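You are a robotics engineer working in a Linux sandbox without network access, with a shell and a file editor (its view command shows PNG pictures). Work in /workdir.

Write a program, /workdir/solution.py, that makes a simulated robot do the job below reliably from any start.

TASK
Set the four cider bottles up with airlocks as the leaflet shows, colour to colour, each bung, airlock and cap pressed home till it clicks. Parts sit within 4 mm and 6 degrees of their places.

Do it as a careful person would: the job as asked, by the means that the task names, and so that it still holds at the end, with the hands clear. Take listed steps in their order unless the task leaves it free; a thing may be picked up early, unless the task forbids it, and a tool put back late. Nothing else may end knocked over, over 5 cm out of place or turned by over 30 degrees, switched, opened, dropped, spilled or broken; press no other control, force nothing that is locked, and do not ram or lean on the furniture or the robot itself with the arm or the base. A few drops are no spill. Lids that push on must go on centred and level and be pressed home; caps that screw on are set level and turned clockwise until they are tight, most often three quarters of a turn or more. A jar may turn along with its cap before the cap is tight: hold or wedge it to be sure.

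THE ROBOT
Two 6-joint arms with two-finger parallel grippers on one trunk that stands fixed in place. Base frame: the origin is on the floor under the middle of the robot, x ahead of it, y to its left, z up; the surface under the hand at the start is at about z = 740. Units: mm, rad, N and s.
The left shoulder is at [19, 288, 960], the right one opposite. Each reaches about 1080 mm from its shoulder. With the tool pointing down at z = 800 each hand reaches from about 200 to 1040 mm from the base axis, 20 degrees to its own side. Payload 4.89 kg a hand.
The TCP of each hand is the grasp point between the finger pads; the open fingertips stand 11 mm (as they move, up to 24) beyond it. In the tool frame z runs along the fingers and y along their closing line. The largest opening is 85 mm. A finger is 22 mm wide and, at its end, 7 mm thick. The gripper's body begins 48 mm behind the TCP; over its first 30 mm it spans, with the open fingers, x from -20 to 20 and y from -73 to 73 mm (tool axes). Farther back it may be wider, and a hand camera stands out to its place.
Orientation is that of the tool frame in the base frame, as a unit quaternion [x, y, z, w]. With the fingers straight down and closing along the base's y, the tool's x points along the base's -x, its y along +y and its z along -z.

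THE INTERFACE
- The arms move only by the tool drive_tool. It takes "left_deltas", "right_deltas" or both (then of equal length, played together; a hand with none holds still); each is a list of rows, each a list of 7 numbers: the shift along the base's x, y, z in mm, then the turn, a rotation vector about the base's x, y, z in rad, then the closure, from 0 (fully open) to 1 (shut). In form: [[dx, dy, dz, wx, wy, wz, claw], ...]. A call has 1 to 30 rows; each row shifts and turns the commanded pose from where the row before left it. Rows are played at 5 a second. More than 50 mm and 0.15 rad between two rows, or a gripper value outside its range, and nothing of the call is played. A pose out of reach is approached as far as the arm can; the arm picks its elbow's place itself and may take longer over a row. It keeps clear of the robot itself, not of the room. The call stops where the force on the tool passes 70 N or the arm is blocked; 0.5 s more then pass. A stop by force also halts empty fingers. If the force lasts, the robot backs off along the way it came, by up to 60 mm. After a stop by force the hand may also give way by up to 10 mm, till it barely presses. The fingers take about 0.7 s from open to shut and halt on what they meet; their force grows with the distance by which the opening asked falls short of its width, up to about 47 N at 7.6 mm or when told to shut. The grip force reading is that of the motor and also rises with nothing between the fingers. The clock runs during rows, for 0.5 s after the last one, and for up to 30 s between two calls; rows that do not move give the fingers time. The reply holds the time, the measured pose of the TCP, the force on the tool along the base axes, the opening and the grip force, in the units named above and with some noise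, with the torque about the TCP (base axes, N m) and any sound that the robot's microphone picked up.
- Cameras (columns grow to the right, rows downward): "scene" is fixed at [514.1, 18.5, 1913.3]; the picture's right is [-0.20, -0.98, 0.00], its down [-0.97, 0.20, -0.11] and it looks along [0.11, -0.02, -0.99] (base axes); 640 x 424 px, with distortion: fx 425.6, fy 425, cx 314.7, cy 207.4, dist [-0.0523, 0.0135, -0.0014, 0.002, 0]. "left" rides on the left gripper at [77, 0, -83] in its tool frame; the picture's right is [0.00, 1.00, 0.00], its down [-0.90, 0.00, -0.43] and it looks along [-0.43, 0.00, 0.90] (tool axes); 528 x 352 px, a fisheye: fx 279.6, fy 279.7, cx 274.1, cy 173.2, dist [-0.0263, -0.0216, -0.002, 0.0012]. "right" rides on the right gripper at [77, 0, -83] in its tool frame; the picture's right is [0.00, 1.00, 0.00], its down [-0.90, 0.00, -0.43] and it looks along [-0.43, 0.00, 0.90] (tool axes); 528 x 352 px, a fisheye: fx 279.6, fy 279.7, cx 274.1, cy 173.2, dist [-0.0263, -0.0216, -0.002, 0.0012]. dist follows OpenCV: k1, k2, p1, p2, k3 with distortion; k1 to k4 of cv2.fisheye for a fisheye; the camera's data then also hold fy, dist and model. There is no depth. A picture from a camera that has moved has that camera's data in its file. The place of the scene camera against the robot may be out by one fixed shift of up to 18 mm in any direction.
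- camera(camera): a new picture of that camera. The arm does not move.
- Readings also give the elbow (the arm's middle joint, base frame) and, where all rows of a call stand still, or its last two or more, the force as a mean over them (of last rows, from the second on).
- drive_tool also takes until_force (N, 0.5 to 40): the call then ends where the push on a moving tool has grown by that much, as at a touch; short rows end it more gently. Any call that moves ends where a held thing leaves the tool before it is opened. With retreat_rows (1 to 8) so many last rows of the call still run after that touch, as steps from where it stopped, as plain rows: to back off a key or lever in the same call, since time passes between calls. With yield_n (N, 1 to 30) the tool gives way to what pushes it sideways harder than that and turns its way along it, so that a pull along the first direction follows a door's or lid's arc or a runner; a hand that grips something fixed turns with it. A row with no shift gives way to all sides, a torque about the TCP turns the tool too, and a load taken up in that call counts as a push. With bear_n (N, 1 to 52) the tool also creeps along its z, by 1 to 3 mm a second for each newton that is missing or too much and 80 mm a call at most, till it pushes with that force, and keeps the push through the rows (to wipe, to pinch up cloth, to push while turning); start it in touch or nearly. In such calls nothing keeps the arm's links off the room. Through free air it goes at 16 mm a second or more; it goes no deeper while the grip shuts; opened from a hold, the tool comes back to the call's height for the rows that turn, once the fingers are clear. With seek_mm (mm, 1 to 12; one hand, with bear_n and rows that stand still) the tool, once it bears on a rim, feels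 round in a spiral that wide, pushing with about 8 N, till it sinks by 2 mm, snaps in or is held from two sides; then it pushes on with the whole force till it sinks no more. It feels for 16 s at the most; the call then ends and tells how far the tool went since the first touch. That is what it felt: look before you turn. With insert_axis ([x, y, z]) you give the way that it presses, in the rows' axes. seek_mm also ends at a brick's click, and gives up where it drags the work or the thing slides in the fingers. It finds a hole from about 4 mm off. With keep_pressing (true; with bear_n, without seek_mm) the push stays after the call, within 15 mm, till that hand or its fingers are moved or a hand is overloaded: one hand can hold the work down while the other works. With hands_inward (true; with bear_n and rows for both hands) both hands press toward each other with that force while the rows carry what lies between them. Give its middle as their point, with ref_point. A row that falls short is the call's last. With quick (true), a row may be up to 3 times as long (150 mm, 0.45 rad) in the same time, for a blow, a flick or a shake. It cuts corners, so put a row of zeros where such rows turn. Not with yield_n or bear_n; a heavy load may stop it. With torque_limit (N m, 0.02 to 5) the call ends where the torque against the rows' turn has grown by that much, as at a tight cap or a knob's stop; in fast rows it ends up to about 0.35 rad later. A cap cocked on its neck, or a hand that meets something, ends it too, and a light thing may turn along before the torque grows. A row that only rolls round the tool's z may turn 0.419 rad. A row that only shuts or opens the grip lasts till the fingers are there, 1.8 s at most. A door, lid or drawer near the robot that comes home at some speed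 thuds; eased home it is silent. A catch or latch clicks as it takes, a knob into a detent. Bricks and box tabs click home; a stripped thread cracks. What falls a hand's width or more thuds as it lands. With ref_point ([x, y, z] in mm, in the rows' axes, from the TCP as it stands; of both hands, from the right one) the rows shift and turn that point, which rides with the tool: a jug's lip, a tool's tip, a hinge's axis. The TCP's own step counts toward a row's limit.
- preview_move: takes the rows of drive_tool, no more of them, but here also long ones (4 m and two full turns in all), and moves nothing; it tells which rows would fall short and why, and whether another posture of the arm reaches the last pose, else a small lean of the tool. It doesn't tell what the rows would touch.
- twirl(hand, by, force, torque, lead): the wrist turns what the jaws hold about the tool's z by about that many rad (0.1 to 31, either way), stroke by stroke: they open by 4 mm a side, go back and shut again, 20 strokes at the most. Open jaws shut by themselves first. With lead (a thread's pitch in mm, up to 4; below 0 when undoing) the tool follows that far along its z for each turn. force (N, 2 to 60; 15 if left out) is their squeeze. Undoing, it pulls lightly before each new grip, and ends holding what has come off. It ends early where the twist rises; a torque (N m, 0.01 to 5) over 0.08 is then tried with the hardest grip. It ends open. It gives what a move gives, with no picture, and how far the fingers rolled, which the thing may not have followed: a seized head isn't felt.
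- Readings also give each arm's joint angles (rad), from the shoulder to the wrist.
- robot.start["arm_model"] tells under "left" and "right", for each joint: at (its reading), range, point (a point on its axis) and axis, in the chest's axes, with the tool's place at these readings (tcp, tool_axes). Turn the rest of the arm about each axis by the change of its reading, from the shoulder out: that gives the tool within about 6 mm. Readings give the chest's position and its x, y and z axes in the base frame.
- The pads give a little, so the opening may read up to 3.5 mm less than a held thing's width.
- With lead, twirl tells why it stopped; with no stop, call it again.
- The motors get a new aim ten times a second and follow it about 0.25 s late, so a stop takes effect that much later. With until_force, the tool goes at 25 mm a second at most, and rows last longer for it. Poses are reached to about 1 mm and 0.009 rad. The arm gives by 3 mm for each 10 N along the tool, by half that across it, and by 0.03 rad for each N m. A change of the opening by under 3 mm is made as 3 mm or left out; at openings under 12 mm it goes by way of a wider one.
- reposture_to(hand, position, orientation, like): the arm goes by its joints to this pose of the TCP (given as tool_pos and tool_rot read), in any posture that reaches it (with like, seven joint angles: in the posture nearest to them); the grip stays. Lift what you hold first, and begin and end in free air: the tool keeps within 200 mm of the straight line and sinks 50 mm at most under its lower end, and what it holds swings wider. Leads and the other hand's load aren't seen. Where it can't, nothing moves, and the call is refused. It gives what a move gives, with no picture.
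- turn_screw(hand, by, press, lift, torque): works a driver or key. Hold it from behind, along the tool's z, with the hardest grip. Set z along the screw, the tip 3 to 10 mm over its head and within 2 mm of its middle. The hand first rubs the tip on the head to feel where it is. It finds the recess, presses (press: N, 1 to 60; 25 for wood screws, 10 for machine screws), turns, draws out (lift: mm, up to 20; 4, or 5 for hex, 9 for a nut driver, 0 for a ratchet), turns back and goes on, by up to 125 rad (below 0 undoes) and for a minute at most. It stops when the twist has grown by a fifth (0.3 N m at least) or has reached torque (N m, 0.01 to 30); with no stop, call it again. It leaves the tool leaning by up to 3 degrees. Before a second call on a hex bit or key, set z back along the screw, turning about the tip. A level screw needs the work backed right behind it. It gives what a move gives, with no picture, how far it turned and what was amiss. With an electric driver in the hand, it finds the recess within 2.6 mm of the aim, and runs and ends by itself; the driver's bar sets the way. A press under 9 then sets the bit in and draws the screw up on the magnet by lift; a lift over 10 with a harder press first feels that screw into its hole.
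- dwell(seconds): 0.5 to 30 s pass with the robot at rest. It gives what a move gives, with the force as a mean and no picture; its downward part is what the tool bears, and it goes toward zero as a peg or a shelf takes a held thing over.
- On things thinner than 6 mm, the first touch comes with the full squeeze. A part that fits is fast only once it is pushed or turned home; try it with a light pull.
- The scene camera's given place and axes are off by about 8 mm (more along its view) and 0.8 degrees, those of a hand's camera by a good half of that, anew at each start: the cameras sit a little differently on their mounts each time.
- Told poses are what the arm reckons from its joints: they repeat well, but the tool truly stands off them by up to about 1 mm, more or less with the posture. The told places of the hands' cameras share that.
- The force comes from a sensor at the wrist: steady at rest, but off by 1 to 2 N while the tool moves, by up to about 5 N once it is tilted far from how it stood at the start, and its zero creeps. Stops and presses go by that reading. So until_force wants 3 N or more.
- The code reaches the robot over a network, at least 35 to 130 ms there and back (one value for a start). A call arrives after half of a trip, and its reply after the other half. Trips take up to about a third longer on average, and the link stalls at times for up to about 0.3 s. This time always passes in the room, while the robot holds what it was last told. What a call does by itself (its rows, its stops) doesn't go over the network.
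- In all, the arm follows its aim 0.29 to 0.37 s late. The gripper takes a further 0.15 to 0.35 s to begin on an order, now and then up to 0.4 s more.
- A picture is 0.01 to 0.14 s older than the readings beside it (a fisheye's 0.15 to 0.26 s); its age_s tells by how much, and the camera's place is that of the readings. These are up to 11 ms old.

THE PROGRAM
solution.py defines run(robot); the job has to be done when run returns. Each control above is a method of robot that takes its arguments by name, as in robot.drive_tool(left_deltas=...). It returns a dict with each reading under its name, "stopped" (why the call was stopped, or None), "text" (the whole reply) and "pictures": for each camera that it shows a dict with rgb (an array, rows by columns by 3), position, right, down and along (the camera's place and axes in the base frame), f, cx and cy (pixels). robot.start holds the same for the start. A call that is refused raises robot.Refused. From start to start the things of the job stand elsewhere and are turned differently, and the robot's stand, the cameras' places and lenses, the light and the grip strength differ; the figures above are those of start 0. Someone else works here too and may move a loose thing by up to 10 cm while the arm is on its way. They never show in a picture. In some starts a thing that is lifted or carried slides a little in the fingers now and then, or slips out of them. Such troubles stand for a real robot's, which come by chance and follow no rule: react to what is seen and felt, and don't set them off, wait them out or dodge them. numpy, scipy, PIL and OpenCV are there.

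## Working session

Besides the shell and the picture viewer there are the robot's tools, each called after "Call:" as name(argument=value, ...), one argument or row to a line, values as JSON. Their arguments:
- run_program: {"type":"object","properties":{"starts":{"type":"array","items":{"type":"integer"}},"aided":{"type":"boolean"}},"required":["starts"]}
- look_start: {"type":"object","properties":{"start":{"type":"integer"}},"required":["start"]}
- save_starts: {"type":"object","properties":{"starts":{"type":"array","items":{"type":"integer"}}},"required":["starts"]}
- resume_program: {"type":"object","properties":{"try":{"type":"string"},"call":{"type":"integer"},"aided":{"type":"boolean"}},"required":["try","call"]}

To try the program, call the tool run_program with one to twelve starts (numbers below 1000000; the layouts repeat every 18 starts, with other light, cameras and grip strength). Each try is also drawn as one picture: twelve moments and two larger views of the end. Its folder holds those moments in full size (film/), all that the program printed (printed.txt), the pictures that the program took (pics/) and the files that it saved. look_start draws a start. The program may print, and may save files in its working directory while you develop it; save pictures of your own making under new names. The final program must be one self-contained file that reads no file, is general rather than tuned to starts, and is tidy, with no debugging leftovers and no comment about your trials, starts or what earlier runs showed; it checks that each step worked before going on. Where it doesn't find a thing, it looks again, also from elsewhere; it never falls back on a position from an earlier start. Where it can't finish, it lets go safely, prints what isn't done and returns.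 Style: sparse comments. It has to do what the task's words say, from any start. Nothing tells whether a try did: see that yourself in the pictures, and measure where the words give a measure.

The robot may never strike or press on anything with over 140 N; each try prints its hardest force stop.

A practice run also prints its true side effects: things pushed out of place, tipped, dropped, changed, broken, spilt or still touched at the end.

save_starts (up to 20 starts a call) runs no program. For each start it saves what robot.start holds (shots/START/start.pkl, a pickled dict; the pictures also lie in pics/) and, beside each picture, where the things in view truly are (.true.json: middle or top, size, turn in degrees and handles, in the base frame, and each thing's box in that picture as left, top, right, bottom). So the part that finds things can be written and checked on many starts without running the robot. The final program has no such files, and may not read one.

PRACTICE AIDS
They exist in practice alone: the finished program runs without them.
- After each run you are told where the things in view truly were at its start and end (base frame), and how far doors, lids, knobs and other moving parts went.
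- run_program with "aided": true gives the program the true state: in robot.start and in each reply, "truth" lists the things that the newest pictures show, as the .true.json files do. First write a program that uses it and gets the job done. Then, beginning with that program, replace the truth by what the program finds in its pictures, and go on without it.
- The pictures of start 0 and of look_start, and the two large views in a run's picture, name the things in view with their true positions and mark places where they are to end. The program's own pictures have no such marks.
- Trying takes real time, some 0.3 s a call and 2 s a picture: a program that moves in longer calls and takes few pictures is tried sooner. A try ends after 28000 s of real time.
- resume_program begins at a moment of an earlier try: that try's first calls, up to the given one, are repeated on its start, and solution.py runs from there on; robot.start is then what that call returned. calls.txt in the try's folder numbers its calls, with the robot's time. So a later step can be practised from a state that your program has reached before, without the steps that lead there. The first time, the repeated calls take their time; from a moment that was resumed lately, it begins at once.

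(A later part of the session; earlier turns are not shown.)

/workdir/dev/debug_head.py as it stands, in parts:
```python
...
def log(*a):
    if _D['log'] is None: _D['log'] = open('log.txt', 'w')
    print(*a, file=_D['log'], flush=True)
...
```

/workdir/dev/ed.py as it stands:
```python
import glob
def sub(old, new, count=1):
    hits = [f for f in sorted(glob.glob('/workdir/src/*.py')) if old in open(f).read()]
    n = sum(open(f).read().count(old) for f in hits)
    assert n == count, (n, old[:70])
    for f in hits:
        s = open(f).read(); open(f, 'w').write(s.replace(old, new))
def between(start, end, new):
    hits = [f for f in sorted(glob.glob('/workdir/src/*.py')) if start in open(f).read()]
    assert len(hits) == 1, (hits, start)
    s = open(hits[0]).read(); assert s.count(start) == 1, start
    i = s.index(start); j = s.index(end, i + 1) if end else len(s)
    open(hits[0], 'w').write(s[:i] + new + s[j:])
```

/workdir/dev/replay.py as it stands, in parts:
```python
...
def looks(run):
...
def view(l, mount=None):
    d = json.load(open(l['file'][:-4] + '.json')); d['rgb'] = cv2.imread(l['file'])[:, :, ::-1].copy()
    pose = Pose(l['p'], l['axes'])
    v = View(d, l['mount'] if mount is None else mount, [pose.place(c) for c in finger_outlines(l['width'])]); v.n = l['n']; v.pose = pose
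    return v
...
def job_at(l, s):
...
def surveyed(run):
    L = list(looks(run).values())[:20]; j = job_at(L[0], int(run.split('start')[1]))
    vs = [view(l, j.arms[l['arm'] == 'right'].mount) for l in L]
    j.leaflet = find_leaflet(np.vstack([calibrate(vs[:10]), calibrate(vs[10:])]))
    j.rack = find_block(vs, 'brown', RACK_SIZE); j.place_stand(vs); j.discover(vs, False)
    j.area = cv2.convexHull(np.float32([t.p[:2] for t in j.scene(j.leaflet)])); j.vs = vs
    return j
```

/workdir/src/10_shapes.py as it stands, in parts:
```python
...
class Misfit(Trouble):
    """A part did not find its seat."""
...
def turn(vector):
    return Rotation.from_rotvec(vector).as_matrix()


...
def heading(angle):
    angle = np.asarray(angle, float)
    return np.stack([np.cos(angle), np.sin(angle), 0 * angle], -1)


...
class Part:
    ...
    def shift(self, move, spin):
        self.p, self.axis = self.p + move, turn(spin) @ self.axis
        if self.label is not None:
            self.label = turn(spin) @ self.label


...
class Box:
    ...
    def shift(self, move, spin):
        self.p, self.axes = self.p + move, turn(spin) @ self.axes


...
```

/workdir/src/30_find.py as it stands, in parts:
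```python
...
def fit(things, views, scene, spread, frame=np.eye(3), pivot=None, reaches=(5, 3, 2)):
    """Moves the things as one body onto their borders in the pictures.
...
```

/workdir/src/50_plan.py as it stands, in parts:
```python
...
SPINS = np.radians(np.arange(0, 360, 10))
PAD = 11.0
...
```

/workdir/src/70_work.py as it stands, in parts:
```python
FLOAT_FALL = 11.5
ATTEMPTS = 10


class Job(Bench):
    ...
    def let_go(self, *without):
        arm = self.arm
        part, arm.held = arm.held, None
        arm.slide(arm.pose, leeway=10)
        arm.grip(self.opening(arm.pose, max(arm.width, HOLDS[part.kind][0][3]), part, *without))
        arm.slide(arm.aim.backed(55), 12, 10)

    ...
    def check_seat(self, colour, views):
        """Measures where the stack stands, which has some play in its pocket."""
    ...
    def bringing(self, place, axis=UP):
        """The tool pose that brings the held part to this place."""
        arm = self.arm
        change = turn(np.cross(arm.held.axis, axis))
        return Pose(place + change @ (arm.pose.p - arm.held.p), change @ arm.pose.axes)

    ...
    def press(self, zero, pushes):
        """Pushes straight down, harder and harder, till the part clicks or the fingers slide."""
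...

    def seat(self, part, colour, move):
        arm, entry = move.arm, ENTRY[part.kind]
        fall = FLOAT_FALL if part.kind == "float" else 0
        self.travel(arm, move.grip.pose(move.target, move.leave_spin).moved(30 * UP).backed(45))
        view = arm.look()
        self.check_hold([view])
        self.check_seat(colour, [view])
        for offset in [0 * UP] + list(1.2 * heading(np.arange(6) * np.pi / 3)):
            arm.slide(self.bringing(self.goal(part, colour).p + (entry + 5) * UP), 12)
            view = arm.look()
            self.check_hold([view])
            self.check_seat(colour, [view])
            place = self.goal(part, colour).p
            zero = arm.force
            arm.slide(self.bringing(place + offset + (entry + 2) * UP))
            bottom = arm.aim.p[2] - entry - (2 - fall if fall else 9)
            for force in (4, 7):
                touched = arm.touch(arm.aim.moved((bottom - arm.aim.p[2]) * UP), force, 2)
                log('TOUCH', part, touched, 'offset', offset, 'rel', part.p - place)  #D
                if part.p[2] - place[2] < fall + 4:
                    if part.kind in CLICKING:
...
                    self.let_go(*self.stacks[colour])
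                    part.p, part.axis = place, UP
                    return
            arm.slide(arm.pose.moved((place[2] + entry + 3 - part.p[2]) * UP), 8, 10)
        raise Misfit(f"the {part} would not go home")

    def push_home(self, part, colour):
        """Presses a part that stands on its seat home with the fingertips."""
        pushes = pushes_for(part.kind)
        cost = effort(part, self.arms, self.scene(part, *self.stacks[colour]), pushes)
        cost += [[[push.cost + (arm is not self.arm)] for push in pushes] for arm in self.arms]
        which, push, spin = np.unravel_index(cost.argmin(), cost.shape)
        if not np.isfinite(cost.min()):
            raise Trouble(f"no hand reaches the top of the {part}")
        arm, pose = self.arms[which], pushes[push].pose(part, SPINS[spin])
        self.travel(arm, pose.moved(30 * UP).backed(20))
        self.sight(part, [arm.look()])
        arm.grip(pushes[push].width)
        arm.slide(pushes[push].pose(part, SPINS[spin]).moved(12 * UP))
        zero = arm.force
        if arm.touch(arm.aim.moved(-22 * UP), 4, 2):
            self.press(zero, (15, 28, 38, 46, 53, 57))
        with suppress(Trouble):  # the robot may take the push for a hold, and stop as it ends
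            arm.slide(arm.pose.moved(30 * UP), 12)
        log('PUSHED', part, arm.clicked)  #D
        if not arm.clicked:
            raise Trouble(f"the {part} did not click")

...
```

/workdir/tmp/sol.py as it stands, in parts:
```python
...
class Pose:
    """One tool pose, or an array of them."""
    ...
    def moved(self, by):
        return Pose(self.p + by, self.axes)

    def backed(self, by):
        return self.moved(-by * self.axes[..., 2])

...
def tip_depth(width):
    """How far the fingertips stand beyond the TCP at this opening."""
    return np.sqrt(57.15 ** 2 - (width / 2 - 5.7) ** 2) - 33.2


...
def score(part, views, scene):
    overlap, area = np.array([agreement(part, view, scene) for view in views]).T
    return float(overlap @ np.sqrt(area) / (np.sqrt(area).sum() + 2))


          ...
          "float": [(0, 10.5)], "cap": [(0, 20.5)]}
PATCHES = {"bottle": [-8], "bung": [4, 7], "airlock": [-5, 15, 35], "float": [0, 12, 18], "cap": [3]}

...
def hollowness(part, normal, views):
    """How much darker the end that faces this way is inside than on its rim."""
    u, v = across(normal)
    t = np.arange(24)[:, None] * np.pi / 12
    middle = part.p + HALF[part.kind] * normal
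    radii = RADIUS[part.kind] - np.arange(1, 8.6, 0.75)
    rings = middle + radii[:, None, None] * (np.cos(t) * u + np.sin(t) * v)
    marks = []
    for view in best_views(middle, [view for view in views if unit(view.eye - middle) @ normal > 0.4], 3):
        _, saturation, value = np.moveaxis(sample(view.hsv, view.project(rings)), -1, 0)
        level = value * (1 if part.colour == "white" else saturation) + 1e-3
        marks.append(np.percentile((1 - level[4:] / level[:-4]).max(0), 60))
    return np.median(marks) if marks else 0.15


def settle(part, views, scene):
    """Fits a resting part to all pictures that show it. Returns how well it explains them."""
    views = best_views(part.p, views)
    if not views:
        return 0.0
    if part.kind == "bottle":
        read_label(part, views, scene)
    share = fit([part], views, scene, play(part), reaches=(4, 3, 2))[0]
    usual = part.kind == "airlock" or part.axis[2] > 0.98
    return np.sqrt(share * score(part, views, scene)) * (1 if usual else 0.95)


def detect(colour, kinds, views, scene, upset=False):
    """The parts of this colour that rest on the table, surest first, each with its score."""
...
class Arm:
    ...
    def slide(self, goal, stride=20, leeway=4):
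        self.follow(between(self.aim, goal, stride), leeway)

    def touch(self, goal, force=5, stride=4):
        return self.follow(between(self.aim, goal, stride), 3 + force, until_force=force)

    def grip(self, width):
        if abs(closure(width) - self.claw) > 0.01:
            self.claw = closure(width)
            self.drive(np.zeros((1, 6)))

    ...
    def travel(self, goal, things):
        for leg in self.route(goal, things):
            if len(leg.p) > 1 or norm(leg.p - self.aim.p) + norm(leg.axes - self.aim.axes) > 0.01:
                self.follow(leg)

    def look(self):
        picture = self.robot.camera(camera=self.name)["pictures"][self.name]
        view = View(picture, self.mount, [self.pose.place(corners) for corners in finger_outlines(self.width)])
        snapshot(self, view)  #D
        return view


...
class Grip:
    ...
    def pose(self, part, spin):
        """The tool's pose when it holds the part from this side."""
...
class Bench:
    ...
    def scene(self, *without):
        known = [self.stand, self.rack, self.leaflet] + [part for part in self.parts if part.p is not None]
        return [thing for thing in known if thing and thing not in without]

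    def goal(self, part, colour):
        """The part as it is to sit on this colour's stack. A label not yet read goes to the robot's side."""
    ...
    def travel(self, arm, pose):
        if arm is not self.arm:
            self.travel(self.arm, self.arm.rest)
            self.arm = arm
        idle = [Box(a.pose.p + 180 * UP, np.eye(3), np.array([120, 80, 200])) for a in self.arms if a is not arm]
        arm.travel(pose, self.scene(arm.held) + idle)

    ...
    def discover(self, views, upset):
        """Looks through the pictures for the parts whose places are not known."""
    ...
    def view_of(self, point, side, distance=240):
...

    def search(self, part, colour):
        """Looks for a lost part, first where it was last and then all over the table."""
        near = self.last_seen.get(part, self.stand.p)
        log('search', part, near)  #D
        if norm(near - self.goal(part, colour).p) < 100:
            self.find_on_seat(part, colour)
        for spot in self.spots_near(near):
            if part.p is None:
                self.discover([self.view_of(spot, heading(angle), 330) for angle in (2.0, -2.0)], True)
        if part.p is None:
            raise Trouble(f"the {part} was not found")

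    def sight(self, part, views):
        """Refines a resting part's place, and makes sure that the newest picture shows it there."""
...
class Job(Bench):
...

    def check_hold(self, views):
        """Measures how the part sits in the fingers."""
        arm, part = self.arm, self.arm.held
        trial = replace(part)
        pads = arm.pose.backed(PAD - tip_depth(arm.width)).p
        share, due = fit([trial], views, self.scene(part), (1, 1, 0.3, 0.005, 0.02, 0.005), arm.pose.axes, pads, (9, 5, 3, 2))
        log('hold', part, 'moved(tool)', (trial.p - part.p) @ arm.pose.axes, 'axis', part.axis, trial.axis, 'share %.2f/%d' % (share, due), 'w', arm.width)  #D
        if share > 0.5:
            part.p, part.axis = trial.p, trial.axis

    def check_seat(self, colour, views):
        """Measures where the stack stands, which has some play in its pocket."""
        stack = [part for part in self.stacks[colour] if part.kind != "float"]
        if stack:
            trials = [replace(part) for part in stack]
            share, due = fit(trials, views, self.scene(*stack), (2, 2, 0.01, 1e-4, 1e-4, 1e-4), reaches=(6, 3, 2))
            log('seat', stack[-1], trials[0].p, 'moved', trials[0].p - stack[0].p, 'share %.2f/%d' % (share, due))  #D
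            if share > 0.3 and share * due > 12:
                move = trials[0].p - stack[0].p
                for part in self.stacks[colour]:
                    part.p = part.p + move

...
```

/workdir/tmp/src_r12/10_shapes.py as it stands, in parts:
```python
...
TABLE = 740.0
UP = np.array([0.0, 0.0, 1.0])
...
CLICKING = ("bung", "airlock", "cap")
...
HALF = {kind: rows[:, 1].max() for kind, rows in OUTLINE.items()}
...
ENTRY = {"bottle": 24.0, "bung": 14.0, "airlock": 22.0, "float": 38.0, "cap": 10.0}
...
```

```bash
cd /workdir/dev && python - <<'EOF'
from ed import *
sub('''    return np.median(marks) if marks else 0.15
''', '''    return np.median(marks) if marks else HOLLOW[part.kind]
''')
sub('''PATCHES = {''', '''# From this hollowness on, an end counts as the open one.
HOLLOW = {"float": 0.2, "cap": 0.07}
# Heights at which a patch of paint may lie on each part.
PATCHES = {''')
sub('''    return np.sqrt(share * score(part, views, scene)) * (1 if usual else 0.95)
''', '''    quality = np.sqrt(share * score(part, views, scene)) * (1 if usual else 0.95)
    if part.kind in HOLLOW and hollowness(part, part.axis, views) > hollowness(part, -part.axis, views):
        part.axis = -part.axis
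    return quality
''')
sub('''            if part.p is None:
                self.discover([self.view_of(spot, heading(angle), 330) for angle in (2.0, -2.0)], True)
        if part.p is None:
''', '''            if part.p is None:
                self.search_around(part, spot)
        if part.p is None:
''')
sub('''    def search(self, part, colour):''', '''    def search_around(self, part, spot):
        """Looks from two sides, and then more closely at whatever may be the part."""
        sides = heading([2.0, -2.0])
        views = [self.view_of(spot, side, 330) for side in sides]
        for found, _ in detect(part.colour, [part.kind], views, self.scene(), True)[:2]:
            if part.p is None:
                ends = (found.axis, -found.axis) if found.kind in HOLLOW and abs(found.axis[2]) < 0.7 else sides
                self.discover([self.view_of(found.p, side, 200) for side in ends] + views, True)

    def search(self, part, colour):''')
between('    def check_hold', '    def check_seat', '''    def check_hold(self, views):
        """Measures how the part sits in the fingers, where it may have sunk or swung."""
        arm, part = self.arm, self.arm.held
        pads = arm.pose.backed(PAD - tip_depth(arm.width)).p
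        best, found = 0.5, part
        for sink, swing in product((0, 5, 10), (0, 0.2, -0.2, 0.45, -0.45)):
            trial, spin = replace(part), swing * arm.pose.axes[:, 1]
            trial.shift((turn(spin) - np.eye(3)) @ (part.p - pads) - sink * UP, spin)
            for spread, handicap in (((1, 1, 0.3, 0.005, 0.02, 0.005), 0), ((3, 1, 3, 0.005, 0.1, 0.005), 0.12)):
                if best < 0.85 and (handicap or sink == swing == 0):
                    share, due = fit([trial], views, self.scene(part), spread, arm.pose.axes, pads, (9, 5, 3, 2))
                    if share - handicap > best and due > 15:
                        best, found = share - handicap, replace(trial)
        log('hold', part, 'moved(tool)', (found.p - part.p) @ arm.pose.axes, 'axis', part.axis, found.axis, 'share %.2f' % best, 'w', arm.width)  #D
        part.p, part.axis = found.p, found.axis

''')
EOF
cat > t_hold.py <<'EOF'
from replay import *
from collections import defaultdict
sol.log=lambda *a:None
rng=np.random.default_rng(0); res=defaultdict(list)
for run in sys.argv[1:]:
    s=int(run.split('start')[1]); L=looks(run); seen=set()
    for n,l in L.items():
        h=[(i,x) for i,x in enumerate(l['state']['held']) if x is not None]
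        if not h: continue
        j=job_at(l,s); a=j.arm=j.arms[h[0][0]]; part=a.held=j.parts[h[0][1]]; a.pose=Pose(l['p'],l['axes']); a.width=l['width']
        hover=part.p[2]<TABLE+HOME[part.kind]+ENTRY[part.kind]+10
        if (h[0][1],hover) in seen or part.p[2]<800: continue
        seen.add((h[0][1],hover)); v=[view(l)]; p0,a0=part.p.copy(),part.axis.copy()
        tip=lambda: part.p-HALF[part.kind]*part.axis
        t0=tip(); j.check_hold(v); t1=tip()
        part.p,part.axis=p0,a0; sp=rng.normal(0,.15)*a.pose.axes[:,1]; pads=a.pose.backed(-11).p
        part.shift((turn(sp)-np.eye(3))@(p0-pads)+rng.uniform(2,8)*UP,sp); j.check_hold(v); j.check_hold(v)
        res[part.kind,bool(hover)].append((norm((t1-t0)[:2]),abs(t1-t0)[2],norm((tip()-t1)[:2]),abs(tip()-t1)[2]))
for k,r in res.items(): print(k,len(r),'plain xy,z / slid xy,z: median',np.median(r,0),'90%',np.percentile(r,90,axis=0),'max',np.max(r,0))
EOF
python t_hold.py 012_start19 012_start20 012_start22 012_start24 012_start30 > ../tmp/o1.txt 2>&1 &
sleep 2; python - <<'EOF'
from replay import *
sol.log=lambda *a:None
for run in ['012_start19','012_start20','012_start22','012_start23','012_start24','012_start30','013_start33','013_start35','011_start26','011_start28','011_start31']:
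    j=surveyed(run); print(run[-2:],[str(p) for p in j.parts if p.p is None or (p.axis[2]<.9 and p.kind!='airlock')],np.array([hollowness(p,UP,j.vs) for p in j.parts if p.kind in HOLLOW and p.p is not None]))
EOF
wait; cat ../tmp/o1.txt
```

```text
19 [] [ 0.01  0.01  0.01 -0.   -0.01 -0.    0.01 -0.01]
20 [] [ 0.01  0.01  0.01  0.01 -0.   -0.    0.    0.  ]
22 [] [ 0.01  0.    0.01  0.01 -0.   -0.01 -0.    0.  ]
23 [] [ 0.01  0.01  0.01  0.01  0.   -0.   -0.    0.  ]
24 [] [ 0.    0.01  0.    0.   -0.01  0.    0.01  0.  ]
30 [] [ 0.01  0.    0.    0.   -0.01 -0.    0.01  0.  ]
33 [] [ 0.01  0.01  0.    0.01 -0.01 -0.03 -0.   -0.  ]
35 [] [ 0.01  0.01  0.01  0.01  0.   -0.    0.   -0.01]
26 [] [ 0.01  0.01  0.    0.01  0.    0.   -0.01 -0.  ]
28 [] [ 0.    0.01  0.01  0.    0.01 -0.03 -0.02  0.  ]
31 [] [ 0.01  0.01  0.01  0.01  0.01  0.   -0.    0.02]
('bottle', False) 20 plain xy,z / slid xy,z: median [0.89 0.04 0.45 4.03] 90% [1.62 0.18 1.21 7.49] max [2.07 0.64 1.68 7.79]
('bottle', True) 20 plain xy,z / slid xy,z: median [0.36 0.03 0.46 3.32] 90% [0.68 0.1  1.13 6.43] max [0.86 0.18 1.44 7.61]
('bung', False) 20 plain xy,z / slid xy,z: median [0.   0.   2.59 5.41] 90% [0.   0.   4.91 7.68] max [0.   0.   9.28 7.84]
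('bung', True) 20 plain xy,z / slid xy,z: median [1.34 0.2  1.13 0.89] 90% [1.53 0.58 2.45 2.06] max [1.88 0.73 2.76 2.29]
('airlock', False) 20 plain xy,z / slid xy,z: median [0.87 0.43 0.19 0.06] 90% [1.16 1.11 0.91 0.4 ] max [2.4  1.72 1.41 3.18]
('airlock', True) 20 plain xy,z / slid xy,z: median [0.34 0.16 0.24 0.12] 90% [0.65 0.41 0.82 0.41] max [0.76 0.45 3.98 1.11]
('float', False) 20 plain xy,z / slid xy,z: median [0.   0.   3.7  6.22] 90% [0.   0.   8.15 7.63] max [ 0.64  0.22 11.43  8.52]
('float', True) 20 plain xy,z / slid xy,z: median [0.   0.   5.2  4.88] 90% [0.59 0.03 9.18 7.95] max [ 2.05  2.16 14.15  9.77]
('cap', False) 20 plain xy,z / slid xy,z: median [0.42 0.2  1.33 1.13] 90% [2.13 1.93 2.68 6.16] max [4.35 4.82 3.74 8.67]
('cap', True) 20 plain xy,z / slid xy,z: median [0.17 0.11 1.06 1.19] 90% [2.07 2.09 2.87 7.25] max [2.65 3.98 3.6  8.02]
```

```bash
cd /workdir/dev && python - <<'EOF'
from ed import *
between('    def check_hold', '    def check_seat', '''    def check_hold(self, views):
        """Measures how the part sits in the fingers. If it does not show there, it may have sunk or swung."""
        arm, part = self.arm, self.arm.held
        pads = arm.pose.backed(PAD - tip_depth(arm.width)).p

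        def attempt(sink, swing, spread):
            trial, spin = replace(part), swing * arm.pose.axes[:, 1]
            trial.shift((turn(spin) - np.eye(3)) @ (part.p - pads) - sink * UP, spin)
            share, due = fit([trial], views, self.scene(part), spread, arm.pose.axes, pads, (9, 5, 3, 2))
            return share * (due > 15), trial

        share, found = attempt(0, 0, (1, 1, 0.3, 0.005, 0.02, 0.005))
        first = share  #D
        needed = 0.45
        if share < 0.4:
            slips = product((0, 5, 10), (0, 0.2, -0.2, 0.45, -0.45))
            share, found = max((attempt(*slip, (2, 1, 1, 0.005, 0.1, 0.005)) for slip in slips), key=lambda a: a[0])
            needed = 0.65
        log('hold', part, 'moved(tool)', (found.p - part.p) @ arm.pose.axes, 'axis', part.axis, found.axis, 'share %.2f' % (share * (share > needed)), 'first %.2f' % first, 'w', arm.width)  #D
        if share > needed:
            part.p, part.axis = found.p, found.axis

''')
between('    def seat(self, part', '    def push_home', '''    def lower(self, part, place):
        """Feels down toward the place. Returns whether the part went in, and not onto the rim."""
        arm, entry = self.arm, ENTRY[part.kind]
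        bottom = FLOAT_FALL if part.kind == "float" else -7
        for force in (4, 7):
            touched = arm.touch(arm.aim.moved((place[2] + bottom - part.p[2]) * UP), force, 2)
            proud = part.p[2] - place[2]
            log('TOUCH', part, touched, 'rel', part.p - place)  #D
            if not touched or proud < 4:
                return True
        part.p = part.p - np.clip(proud - entry, 0, 12) * UP  # an early touch means that it hangs lower than thought
        return proud < 0.55 * entry

    def seat(self, part, colour, move):
        arm, entry = move.arm, ENTRY[part.kind]

        def take_aim():
            views = [arm.look()]
            self.check_hold(views)
            self.check_seat(colour, views)
            return self.goal(part, colour).p

        self.travel(arm, move.grip.pose(move.target, move.leave_spin).moved(30 * UP).backed(45))
        place = take_aim()
        for offset in TRIAL_OFFSETS:
            arm.slide(self.bringing(place + (entry + 6) * UP), 12, 10)
            place, zero = take_aim(), arm.force
            arm.slide(self.bringing(place + offset + (entry + 2) * UP), leeway=10)
            if self.lower(part, place):
                if part.kind in CLICKING:
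                    self.press(zero, (12, 22, 30))
                log('SEATED', part, 'rel', part.p - place, arm.clicked)  #D
                self.let_go(*self.stacks[colour])
                part.p, part.axis = place, UP
                return
            arm.slide(arm.pose.moved((place[2] + entry + 3 - part.p[2]) * UP), 8, 10)
        raise Misfit(f"the {part} would not go home")

''')
sub('''FLOAT_FALL = 11.5
''', '''FLOAT_FALL = 11.5
TRIAL_OFFSETS = np.array([0] + [1.3] * 4 + [2.4] * 6)[:, None] * heading(2.4 * np.arange(11))
''')
sub('''        self.sight(part, [arm.look()])
        arm.grip(pushes[push].width)
        arm.slide(pushes[push].pose(part, SPINS[spin]).moved(12 * UP))
        zero = arm.force
        if arm.touch(arm.aim.moved(-22 * UP), 4, 2):''', '''        self.sight(part, [arm.look()])
        arm.grip(pushes[push].width)
        arm.slide(pushes[push].pose(part, SPINS[spin]).moved(15 * UP))
        zero = arm.force
        if arm.touch(arm.aim.moved(-25 * UP), 4, 2):''')
EOF
python t_hold.py 012_start19 012_start20 012_start22 | grep "cap\|air"; grep -n "def press" -A12 ../src/70_work.py
```

```text
('airlock', False) 12 plain xy,z / slid xy,z: median [0.54 0.47 0.57 1.27] 90% [1.19 0.81 6.14 5.  ] max [2.4  1.1  7.54 6.3 ]
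('airlock', True) 12 plain xy,z / slid xy,z: median [0.31 0.17 0.27 0.49] 90% [0.62 0.44 2.04 2.43] max [0.73 0.45 3.98 3.2 ]
('cap', False) 12 plain xy,z / slid xy,z: median [0.32 0.13 1.6  2.65] 90% [0.58 0.27 3.56 6.15] max [0.77 0.33 4.08 7.76]
('cap', True) 12 plain xy,z / slid xy,z: median [0.15 0.12 1.99 2.91] 90% [0.57 0.25 3.58 7.34] max [0.74 0.26 4.82 8.02]
95:    def press(self, zero, pushes):
96-        """Pushes straight down, harder and harder, till the part clicks or the fingers slide."""
97-        arm = self.arm
98-        along, start = arm.pose.axes[:, 2], arm.pose.p[2]
99-        give = 0.15 * np.eye(3) + 0.15 * np.outer(along, along) + 0.22 * np.outer(UP, UP)
100-        for push in pushes:
101-            if arm.clicked or arm.pose.p[2] < start - 5:
102-                break
103-            arm.slide(arm.aim.moved(give @ (arm.force - zero - push * UP)), 3, 60)
104-
105-    def lower(self, part, place):
106-        """Feels down toward the place. Returns whether the part went in, and not onto the rim."""
107-        arm, entry = self.arm, ENTRY[part.kind]
```

```bash
cd /workdir && ls src dev && wc -l src/*.py && ls runs | tail -30
```

```text
dev:
base0.py
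build.py
common.py
debug_head.py
ed.py
exp1.py
exp_head.py
f.sh
lg.sh
replay.py
stat.py
t_cal.py
t_cal2.py
t_col.py
t_crop.py
t_det.py
t_dim.py
t_hold.py
t_plan.py
t_sc.py
t_seat.py
t_shots.py
t_upset.py

src:
10_shapes.py
15_hand.py
20_view.py
30_find.py
40_arm.py
50_plan.py
60_job.py
70_work.py
  207 src/10_shapes.py
   88 src/15_hand.py
  146 src/20_view.py
  307 src/30_find.py
  155 src/40_arm.py
  154 src/50_plan.py
  167 src/60_job.py
  315 src/70_work.py
 1539 total
005_start0
006_start0
007_start0
008_start0
009_start0
009_start3
010_start0
010_start1
010_start12
010_start3
011_start19
011_start20
011_start22
011_start23
011_start24
011_start25
011_start26
011_start28
011_start29
011_start30
011_start31
011_start32
012_start19
012_start20
012_start22
012_start23
012_start24
012_start30
013_start33
013_start35
```

```bash
cd /workdir && cat src/10_shapes.py src/15_hand.py src/20_view.py
```

```text
"""Sets four cider bottles up in their stand with bung, airlock, float and dust cap."""
from contextlib import suppress
from dataclasses import dataclass, field, replace
from functools import cached_property, lru_cache
from itertools import combinations, product

import cv2
import numpy as np
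from numpy.linalg import norm
from scipy.optimize import least_squares, linear_sum_assignment
from scipy.spatial.transform import Rotation

TABLE = 740.0
UP = np.array([0.0, 0.0, 1.0])
COLOURS = ("red", "green", "yellow", "blue")
KINDS = ("bottle", "bung", "airlock", "float", "cap")
CLICKING = ("bung", "airlock", "cap")

# Outlines of the turned parts about their middles: radius, height, look of the face that ends there.
PAINT, PLAIN, ANY, NAME = 1, 0, -1, -2
OUTLINE = {
    "bottle": [(0, -65, ANY), (33.2, -64.99, PLAIN), (33.2, -26, PLAIN), (33.2, 9, PAINT), (33, 17, PLAIN),
               (28, 30, ANY), (16.5, 41, ANY), (16.5, 64.99, ANY), (0, 65, ANY)],
    "bung": [(5, -13, ANY), (10.2, -12.99, PAINT), (12.3, 0.2, PAINT), (17.5, 0.21, PAINT), (17.5, 12, PAINT),
             (16.4, 12.99, PAINT), (5.3, 13, PAINT), (5, -13, ANY)],
    "airlock": [(0, -39, ANY), (3.5, -38.99, PAINT), (4.6, -37, PAINT), (4.7, -17, PAINT), (8, -16.99, PAINT),
                (8, -14, PAINT), (17, -10, PAINT), (17, -5, PAINT), (17, 33, PLAIN), (17, 38.99, PAINT),
                (14.7, 39, PAINT), (14.7, 33, PAINT), (14.7, -5, ANY), (0, -4.99, ANY)],
    "float": [(0, -18, ANY), (10.5, -17.99, ANY), (10.5, 17.99, ANY), (0, 18, PAINT)],
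    "cap": [(0, 4, ANY), (18.3, 3.99, PAINT), (18.3, -6, PAINT), (20.5, -5.99, PAINT), (20.5, 5.99, PAINT),
            (0, 6, PAINT)],
}
OUTLINE = {kind: np.array(rows, float) for kind, rows in OUTLINE.items()}
HALF = {kind: rows[:, 1].max() for kind, rows in OUTLINE.items()}
RADIUS = {kind: rows[:, 0].max() for kind, rows in OUTLINE.items()}
# Cylinders that enclose each part: radius, from height, to height.
HULL = {"bottle": [(33.5, -65, 35), (18, 35, 65)], "bung": [(18, -13, 13)], "float": [(10.5, -18, 18)],
        "airlock": [(17, -14, 39), (5, -39, -14)], "cap": [(20.5, -6, 6)]}
# Height of each part's middle over the table once it is home.
HOME = {"bottle": 77.0, "bung": 141.0, "airlock": 171.0, "float": 190.0, "cap": 208.0}
# How far each part sinks into or over the one below it.
ENTRY = {"bottle": 24.0, "bung": 14.0, "airlock": 22.0, "float": 38.0, "cap": 10.0}
STAND_SIZE = np.array([344.0, 96.0, 36.0])
RACK_SIZE = np.array([240.0, 55.0, 30.0])
POCKETS = (-126.0, -42.0, 42.0, 126.0)
TAG_Y = -42.0
LABEL_HEIGHT = -8.8
LEGIBLE = 0.25


class Trouble(Exception):
    """A step did not work out."""


class Misfit(Trouble):
    """A part did not find its seat."""


def unit(v):
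    return v / (norm(v, axis=-1, keepdims=True) + 1e-12)


def turn(vector):
    return Rotation.from_rotvec(vector).as_matrix()


def turn_vector(matrix):
    return Rotation.from_matrix(matrix).as_rotvec()


def wrap(angle):
    return (angle + np.pi) % (2 * np.pi) - np.pi


def heading(angle):
    angle = np.asarray(angle, float)
    return np.stack([np.cos(angle), np.sin(angle), 0 * angle], -1)


def bearing(v):
    return np.arctan2(v[..., 1], v[..., 0])


def across(axis):
    """Two unit vectors square to the axis and to each other."""
    u = unit(np.cross(axis, UP if abs(axis[2]) < 0.9 else [0.0, 1.0, 0.0]))
    return u, np.cross(axis, u)


@dataclass(eq=False)
class Part:
    kind: str
    colour: str
    p: np.ndarray = None
    axis: np.ndarray = field(default_factory=UP.copy)
    label: np.ndarray = None
    clarity: float = 0.0
    views: tuple = ()
    home: bool = False

    def __str__(self):
        return f"{self.colour} {self.kind}"

    @property
    def size(self):
        return np.hypot(HALF[self.kind], RADIUS[self.kind])

    def cast(self, origin, rays):
        """Distance to the first face that each ray meets, and that face's look."""
        rows = OUTLINE[self.kind]
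        r0, h0 = rows[:-1, 0], rows[:-1, 1]
        dr, dh = np.diff(rows[:, 0]), np.diff(rows[:, 1])
        near = rays @ (self.p - origin)
        o = origin + near[:, None] * rays - self.p
        oh, rh = (o @ self.axis)[:, None], (rays @ self.axis)[:, None]
        m, n = r0 + dr / dh * (oh - h0), dr / dh * rh
        a, b = 1 - rh ** 2 - n ** 2, -oh * rh - m * n
        c = (o * o).sum(1)[:, None] - oh ** 2 - m ** 2
        with np.errstate(invalid="ignore", divide="ignore"):
            root = np.sqrt(b * b - a * c)
            t = np.stack([(-b - root) / a, (-b + root) / a])
            t = np.where(np.abs((oh + t * rh - h0) / dh - 0.5) <= 0.5, t, np.inf).min(0)
        depth = t.min(1)
        look = np.where(np.isfinite(depth), rows[1:, 2][t.argmin(1)], PLAIN)
        hit = o + np.where(np.isfinite(depth), depth, 0)[:, None] * rays
        if self.kind == "float" and self.axis[2] < 0.7:  # only its lit upper side stands out
            lit = (hit[:, 2] > -1) & (np.abs(hit @ self.axis) < 17.9)
            look = np.where(look == PLAIN, PLAIN, np.where(lit, PAINT, ANY))
        if self.label is not None:
            named = (hit @ self.label > 27.5) & (np.abs(hit @ self.axis - LABEL_HEIGHT) < 12)
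            look[named & (look == PAINT)] = NAME
        return near + depth, look

    def distance(self, points):
        d = points - self.p
        h = d @ self.axis
        r = np.sqrt(np.maximum((d * d).sum(-1) - h * h, 0))
        gaps = [outside(np.stack([r - radius, np.abs(h - (lo + hi) / 2) - (hi - lo) / 2], -1))
                for radius, lo, hi in HULL[self.kind]]
        return np.min(gaps, 0)

    def lines(self, eye, pitch):
        """Points on the rims and flanks that can border the paint, with their tangents."""
        rows = OUTLINE[self.kind]
        u, v = across(self.axis)
        to_eye = eye - self.p
        facing, off = np.arctan2(to_eye @ v, to_eye @ u), np.hypot(to_eye @ u, to_eye @ v)
        painted = np.append((rows[:, 2] == PAINT) | (self.kind == "float"), False)
        points, tangents = [], []
        for i, (r, h, _) in enumerate(rows):
            if r > 0 and (painted[i] or painted[i + 1]):
                count = max(8, int(2 * np.pi * r / pitch))
                t = facing + np.arange(count)[:, None] * 2 * np.pi / count
                points.append(self.p + h * self.axis + r * (np.cos(t) * u + np.sin(t) * v))
                tangents.append(np.cos(t) * v - np.sin(t) * u)
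            r0, h0, _ = rows[i - 1]
            if i and painted[i] and h - h0 > 3 and off > r:
                s = np.linspace(0, 1, int((h - h0) / pitch) + 3)[1:-1, None]
                for t in facing + np.arccos(r / off) * np.array([-1, 1]):
                    out = np.cos(t) * u + np.sin(t) * v
                    points.append(self.p + (h0 + s * (h - h0)) * self.axis + (r0 + s * (r - r0)) * out)
                    tangents.append(np.tile(unit((h - h0) * self.axis + (r - r0) * out), (len(s), 1)))
        return np.vstack(points), np.vstack(tangents)

    def shift(self, move, spin):
        self.p, self.axis = self.p + move, turn(spin) @ self.axis
        if self.label is not None:
            self.label = turn(spin) @ self.label


@dataclass(eq=False)
class Box:
    p: np.ndarray
    axes: np.ndarray
    half: np.ndarray
    colour: str = "wood"

    @property
    def size(self):
        return norm(self.half)

    def cast(self, origin, rays):
        o, d = (origin - self.p) @ self.axes, rays @ self.axes + 1e-12
        t = np.sort([(-self.half - o) / d, (self.half - o) / d], 0)
        enter, leave = t[0].max(1), t[1].min(1)
        hit = (enter < leave) & (enter > 0)
        return np.where(hit, enter, np.inf), np.where(hit, PAINT, PLAIN)

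    def lines(self, eye, pitch):
        points, tangents = [], []
        for i, a, b in product(range(3), (-1, 1), (-1, 1)):
            s = np.linspace(-1, 1, int(self.half[i] / pitch) + 3)[1:-1]
            points.append(np.roll(np.stack([s, a + 0 * s, b + 0 * s], 1), i, 1) * self.half)
            tangents.append(np.tile(self.axes[:, i], (len(s), 1)))
        return self.p + np.vstack(points) @ self.axes.T, np.vstack(tangents)

    def distance(self, points):
        return outside(np.abs((points - self.p) @ self.axes) - self.half)

    def shift(self, move, spin):
        self.p, self.axes = self.p + move, turn(spin) @ self.axes


def outside(excess):
    return norm(np.maximum(excess, 0), axis=-1) + np.minimum(excess.max(-1), 0)


@dataclass
class Pose:
    """One tool pose, or an array of them."""
    p: np.ndarray
    axes: np.ndarray

    def __getitem__(self, index):
        return Pose(self.p[index], self.axes[index])

    def moved(self, by):
        return Pose(self.p + by, self.axes)

    def backed(self, by):
        return self.moved(-by * self.axes[..., 2])

    def place(self, points):
        return self.p[..., None, :] + points @ np.swapaxes(self.axes, -1, -2)


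def tool_axes(ahead, pitch, up=UP):
    """Fingers that point against `up` and lean toward `ahead` by the pitch, with the camera behind them."""
    c, s = np.cos(pitch)[..., None], np.sin(pitch)[..., None]
    return np.stack(np.broadcast_arrays(-c * ahead - s * up, np.cross(up, ahead), s * ahead - c * up), -1)


def between(a, b, stride, laps=0):
    """Poses along the straight way from a to b. The turn is a tilt and a twist about the vertical."""
    change = b.axes @ a.axes.T
    twist = wrap(2 * np.arctan2(*Rotation.from_matrix(change).as_quat()[2:])) + 2 * np.pi * laps
    tilt = turn_vector(turn(-twist * UP) @ change)
    count = int(max(norm(b.p - a.p), 300 * np.hypot(twist, norm(tilt))) / stride) + 1
    s = np.linspace(0, 1, count + 1)[1:, None]
    return Pose(a.p + s * (b.p - a.p), turn(s * twist * UP) @ turn(s * tilt) @ a.axes)


LENS = np.array([77.0, 0.0, -83.0])
WIDE = 85.0


def closure(width):
    return float(np.interp(width, [0, 17, 25.1, 34.3, 42.4, 64.5, WIDE], [1, 0.8, 0.7, 0.6, 0.5, 0.25, 0]))


def tip_depth(width):
    """How far the fingertips stand beyond the TCP at this opening."""
    return np.sqrt(57.15 ** 2 - (width / 2 - 5.7) ** 2) - 33.2


def finger_outlines(width):
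    """Corners of convex pieces that cover the fingers, in the tool frame."""
    y, z = width / 2, tip_depth(width)
    pieces = [[(11, y, z), (11, y + 8, z), (11, y, z - 38), (11, y + 17, z - 38)],
              [(20, y + 1, z - 38), (15, y + 32, z - 44), (20, 6, -78), (15, 70, -78)]]
    return [np.array([(sx * a, sy * b, c) for a, b, c in piece for sx in (-1, 1)])
            for piece in pieces for sy in (-1, 1)] + [np.array(list(product((-24, 24), (-40, 0, 40), (-66, -90))))]


def hand_balls(width):
    """Balls (x, y, z, radius) that cover the fingers, the gripper and its camera, in the tool frame."""
    y, z = width / 2, tip_depth(width)
    half = [(x, y + out, z, 0) for x in (-11, 11) for out in (0, 7)]
    half += [(x, y + 3.7, z - back, 3.7) for x in (-7.5, 0, 7.5) for back in (4, 13, 23, 33)]
    half += [(s * x, y + out, z - back, r) for s in (-1, 1)
             for x, out, back, r in ((6, 8, 24, 6), (5, 11, 34, 8), (11, 10, 45, 10), (6, 25, 51, 12))]
    half += [(0, y / 2 + 42, z / 2 - 64, 19), (0, 57, -80, 21), (0, 24, -92, 34), (84, 10, -100, 33)]
    middle = [(0, 0, -125, 48), (0, 0, -165, 50), (52, 0, -125, 32)]
    return np.vstack([half, np.array(half) * [1, -1, 1, 1], middle])


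def part_balls(part):
    """Balls that cover a part, in the base frame."""
    u, v = across(part.axis)
    t = np.arange(10)[:, None] * np.pi / 5
    rings = [part.p + h * part.axis + (r - 4) * (np.cos(t) * u + np.sin(t) * v)
             for r, lo, hi in HULL[part.kind] for h in np.linspace(lo + 4, hi - 4, int((hi - lo) / 25) + 2)]
    return np.insert(np.vstack(rings), 3, 5, axis=1)


def clearance(centres, radii, things):
    """The least gap between each set of balls and the things, and that to the table."""
    gap = np.full(centres.shape[:-2], 100.0)
    lo, hi = centres.reshape(-1, 3).min(0), centres.reshape(-1, 3).max(0)
    for thing in things:
        if norm(thing.p - np.clip(thing.p, lo, hi)) < thing.size + 70:
            gap = np.minimum(gap, (thing.distance(centres) - radii).min(-1))
    return gap, (centres[..., 2] - radii).min(-1) - TABLE


# Hue, its tolerance (degrees), and the strengths at which a pixel starts to count and counts in full.
TINTS = {"red": (0, 13, 0.22, 0.42), "green": (128, 28, 0.15, 0.3), "yellow": (49, 11, 0.35, 0.6),
         "blue": (222, 20, 0.2, 0.38), "wood": (30, 7, 0.25, 0.4), "brown": (19, 8, 0.15, 0.28)}


def sample(image, uv):
    flat = uv.reshape(-1, uv.shape[-2], 2).astype(np.float32)
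    return cv2.remap(image, flat, None, cv2.INTER_LINEAR).reshape(uv.shape[:-1] + image.shape[2:])


def ramp(x, lo, hi):
    return np.clip((x - lo) / (hi - lo), 0, 1).astype(np.float32)


class View:
    """A picture from a hand's camera. `mount` is that camera's shared correction: shift and turn."""

    def __init__(self, picture, mount, fingers):
        self.rgb = np.asarray(picture["rgb"], np.uint8)
        self.told_eye = np.array(picture["position"], float)
        self.told_axes = Rotation.from_matrix(
            np.array([picture["right"], picture["down"], picture["along"]], float).T).as_matrix()
        self.focal = np.array([picture["f"], picture.get("fy", picture["f"])], float)
        self.centre = np.array([picture["cx"], picture["cy"]], float)
        self.lens = np.append(np.array(picture["dist"], float)[3::-1], 1)
        self.mount, self.fingers = mount, fingers
        self.remount()

    def remount(self):
        self.eye = self.told_eye + self.told_axes @ self.mount[:3]
        self.axes = self.told_axes @ turn(self.mount[3:])

    def project(self, points):
        c = (points - self.eye) @ self.axes
        r = np.hypot(c[..., 0], c[..., 1]) + 1e-9
        angle = np.minimum(np.arctan2(r, c[..., 2]), 1.4)
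        return c[..., :2] * (angle * np.polyval(self.lens, angle ** 2) / r)[..., None] * self.focal + self.centre

    def own_rays(self, uv):
        q = (uv - self.centre) / self.focal
        bent = angle = norm(q, axis=-1, keepdims=True) + 1e-9
        for _ in range(6):
            angle = np.minimum(bent / np.polyval(self.lens, np.minimum(angle, 1.4) ** 2), 1.4)
        return np.concatenate([q * np.sin(angle) / bent, np.cos(angle)], -1)

    def rays(self, uv):
        return self.own_rays(uv) @ self.axes.T

    def on_plane(self, uv, z):
        ray = self.rays(uv)
        return self.eye + ray * (z - self.eye[2]) / np.minimum(ray[..., 2:], -1e-3)

    def open_area(self, margin):
        """Where the picture shows neither the hand nor the lens's dark corners."""
        mask = np.zeros(self.rgb.shape[:2], np.uint8)
        cv2.circle(mask, self.centre.astype(int).tolist(), int(0.95 * self.focal[0]), 1, -1)
        for outline in self.fingers:
            cv2.fillConvexPoly(mask, cv2.convexHull(self.project(outline).astype(np.int32)), 0)
        return cv2.erode(mask, np.ones((2 * margin + 1,) * 2, np.uint8), borderValue=0)

    @cached_property
    def usable(self):
        return self.open_area(1).astype(np.float32)

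    def shows(self, points):
        return sample(self.usable, self.project(np.atleast_2d(points))) > 0.99

    @cached_property
    def balanced(self):
        """The picture, scaled so that the table's grey is 1 in each channel."""
        x, y = np.meshgrid(np.arange(600, 1000, 12.0), np.arange(-520, 560, 12.0))
        spots = np.stack([x, y, 0 * x + TABLE], -1).reshape(-1, 3)
        pixels = sample(self.rgb, self.project(spots))[self.shows(spots)].astype(float)
        if len(pixels) < 40:
            pixels = self.rgb[::8, ::8].reshape(-1, 3).astype(float)
        pixels = pixels[pixels.max(1) >= 0.7 * np.median(pixels.max(1))] + 1
        tint = np.log(pixels[:, [0, 2]] / pixels[:, 1:2])
        trial = tint[::max(1, len(tint) // 150)]
        close = norm(trial[:, None] - tint, axis=-1) < 0.04
        best = np.argmax(close.sum(1) * np.exp(-(norm(trial, axis=1) / 0.35) ** 2))
        return (self.rgb / np.median(pixels[close[best]], 0)).astype(np.float32)

    @cached_property
    def hsv(self):
        return cv2.cvtColor(cv2.GaussianBlur(self.balanced, (0, 0), 0.6), cv2.COLOR_RGB2HSV)

    @lru_cache(maxsize=24)
    def strength(self, colour):
        """How strongly each pixel shows the colour."""
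        hue, saturation, value = np.moveaxis(self.hsv, -1, 0)
        if colour == "white":
            grey = np.where((saturation < 0.2) & (value > 0.45), value, 1)
            small = np.clip(grey[::4, ::4] * 100, 0, 255).astype(np.uint8)
            ground = cv2.resize(cv2.medianBlur(small, 27), value.shape[::-1]).astype(np.float32) / 100
            return np.maximum(value / np.maximum(ground, 0.3) - 1, 0) * ramp(saturation, 0.32, 0.2)
        middle, width = TINTS[colour][:2]
        off = np.abs((hue - middle + 180) % 360 - 180)
        return saturation * ramp(off, 1.25 * width, 0.75 * width) * ramp(value, 0.08, 0.2)

    @lru_cache(maxsize=24)
    def member(self, colour):
        return ramp(self.strength(colour), *((0.1, 0.24) if colour == "white" else TINTS[colour][2:]))


def calibrate(views):
    """Finds how the camera sits on the hand from features that its pictures share. Returns their places."""
    sift = cv2.SIFT_create(700, contrastThreshold=0.015, enable_precise_upscale=True)
    features = []
    for view in views:
        keys, words = sift.detectAndCompute(cv2.cvtColor(view.rgb, cv2.COLOR_RGB2GRAY), view.open_area(14))
        features.append((view.own_rays(np.array([k.pt for k in keys])), np.sqrt(words / words.sum(1)[:, None])))
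    pairs, rays = [], []
    for i, j in combinations(range(len(views)), 2):
        a, b = features[i][0] @ views[i].axes.T, features[j][0] @ views[j].axes.T
        na, nb = np.cross(views[j].eye - views[i].eye, a), np.cross(views[j].eye - views[i].eye, b)
        skew = na @ b.T / np.sqrt((na ** 2).sum(1)[:, None] + (nb ** 2).sum(1))
        unlike = np.where(np.abs(skew) > 0.055, 4, 2 - 2 * features[i][1] @ features[j][1].T)
        match, two = unlike.argmin(1), np.partition(unlike, 1, axis=1)
        good = (two[:, 0] < np.minimum(0.25, 0.64 * two[:, 1])) & (unlike.argmin(0)[match] == np.arange(len(a)))
        pairs += [(i, j)] * good.sum()
        rays += zip(features[i][0][good], features[j][0][match[good]])
    if len(pairs) < 100:
        raise Trouble("a hand's camera sees too little to be calibrated")
    axes = np.array([v.told_axes for v in views])[np.array(pairs)]
    eyes = np.array([v.told_eye for v in views])[np.array(pairs)]
    rays = np.array(rays)

    def sight_lines(mount):
        return eyes + axes @ mount[:3], np.einsum("nkij,nkj->nki", axes, rays @ turn(mount[3:]).T)

    def misses(mount):
        eye, ray = sight_lines(mount)
        normal = np.cross((eye[:, 1] - eye[:, 0])[:, None], ray)
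        return views[0].focal[0] * (normal[:, 0] * ray[:, 1]).sum(1) / np.sqrt((normal ** 2).sum((1, 2)))

    mount = views[0].mount
    for scale in (3, 1, 0.4):
        mount[:] = least_squares(misses, mount, loss="cauchy", f_scale=scale, x_scale=[1] * 3 + [0.003] * 3).x
    for view in views:
        view.remount()
    eye, ray = sight_lines(mount)
    sure = (np.abs(misses(mount)) < 0.6) & ((ray[:, 0] * ray[:, 1]).sum(1) < 0.985)
    square = np.eye(3) - ray[sure][..., None] * ray[sure][..., None, :]
    return np.linalg.solve(square.sum(1), (square @ eye[sure][..., None]).sum(1))[..., 0]
```

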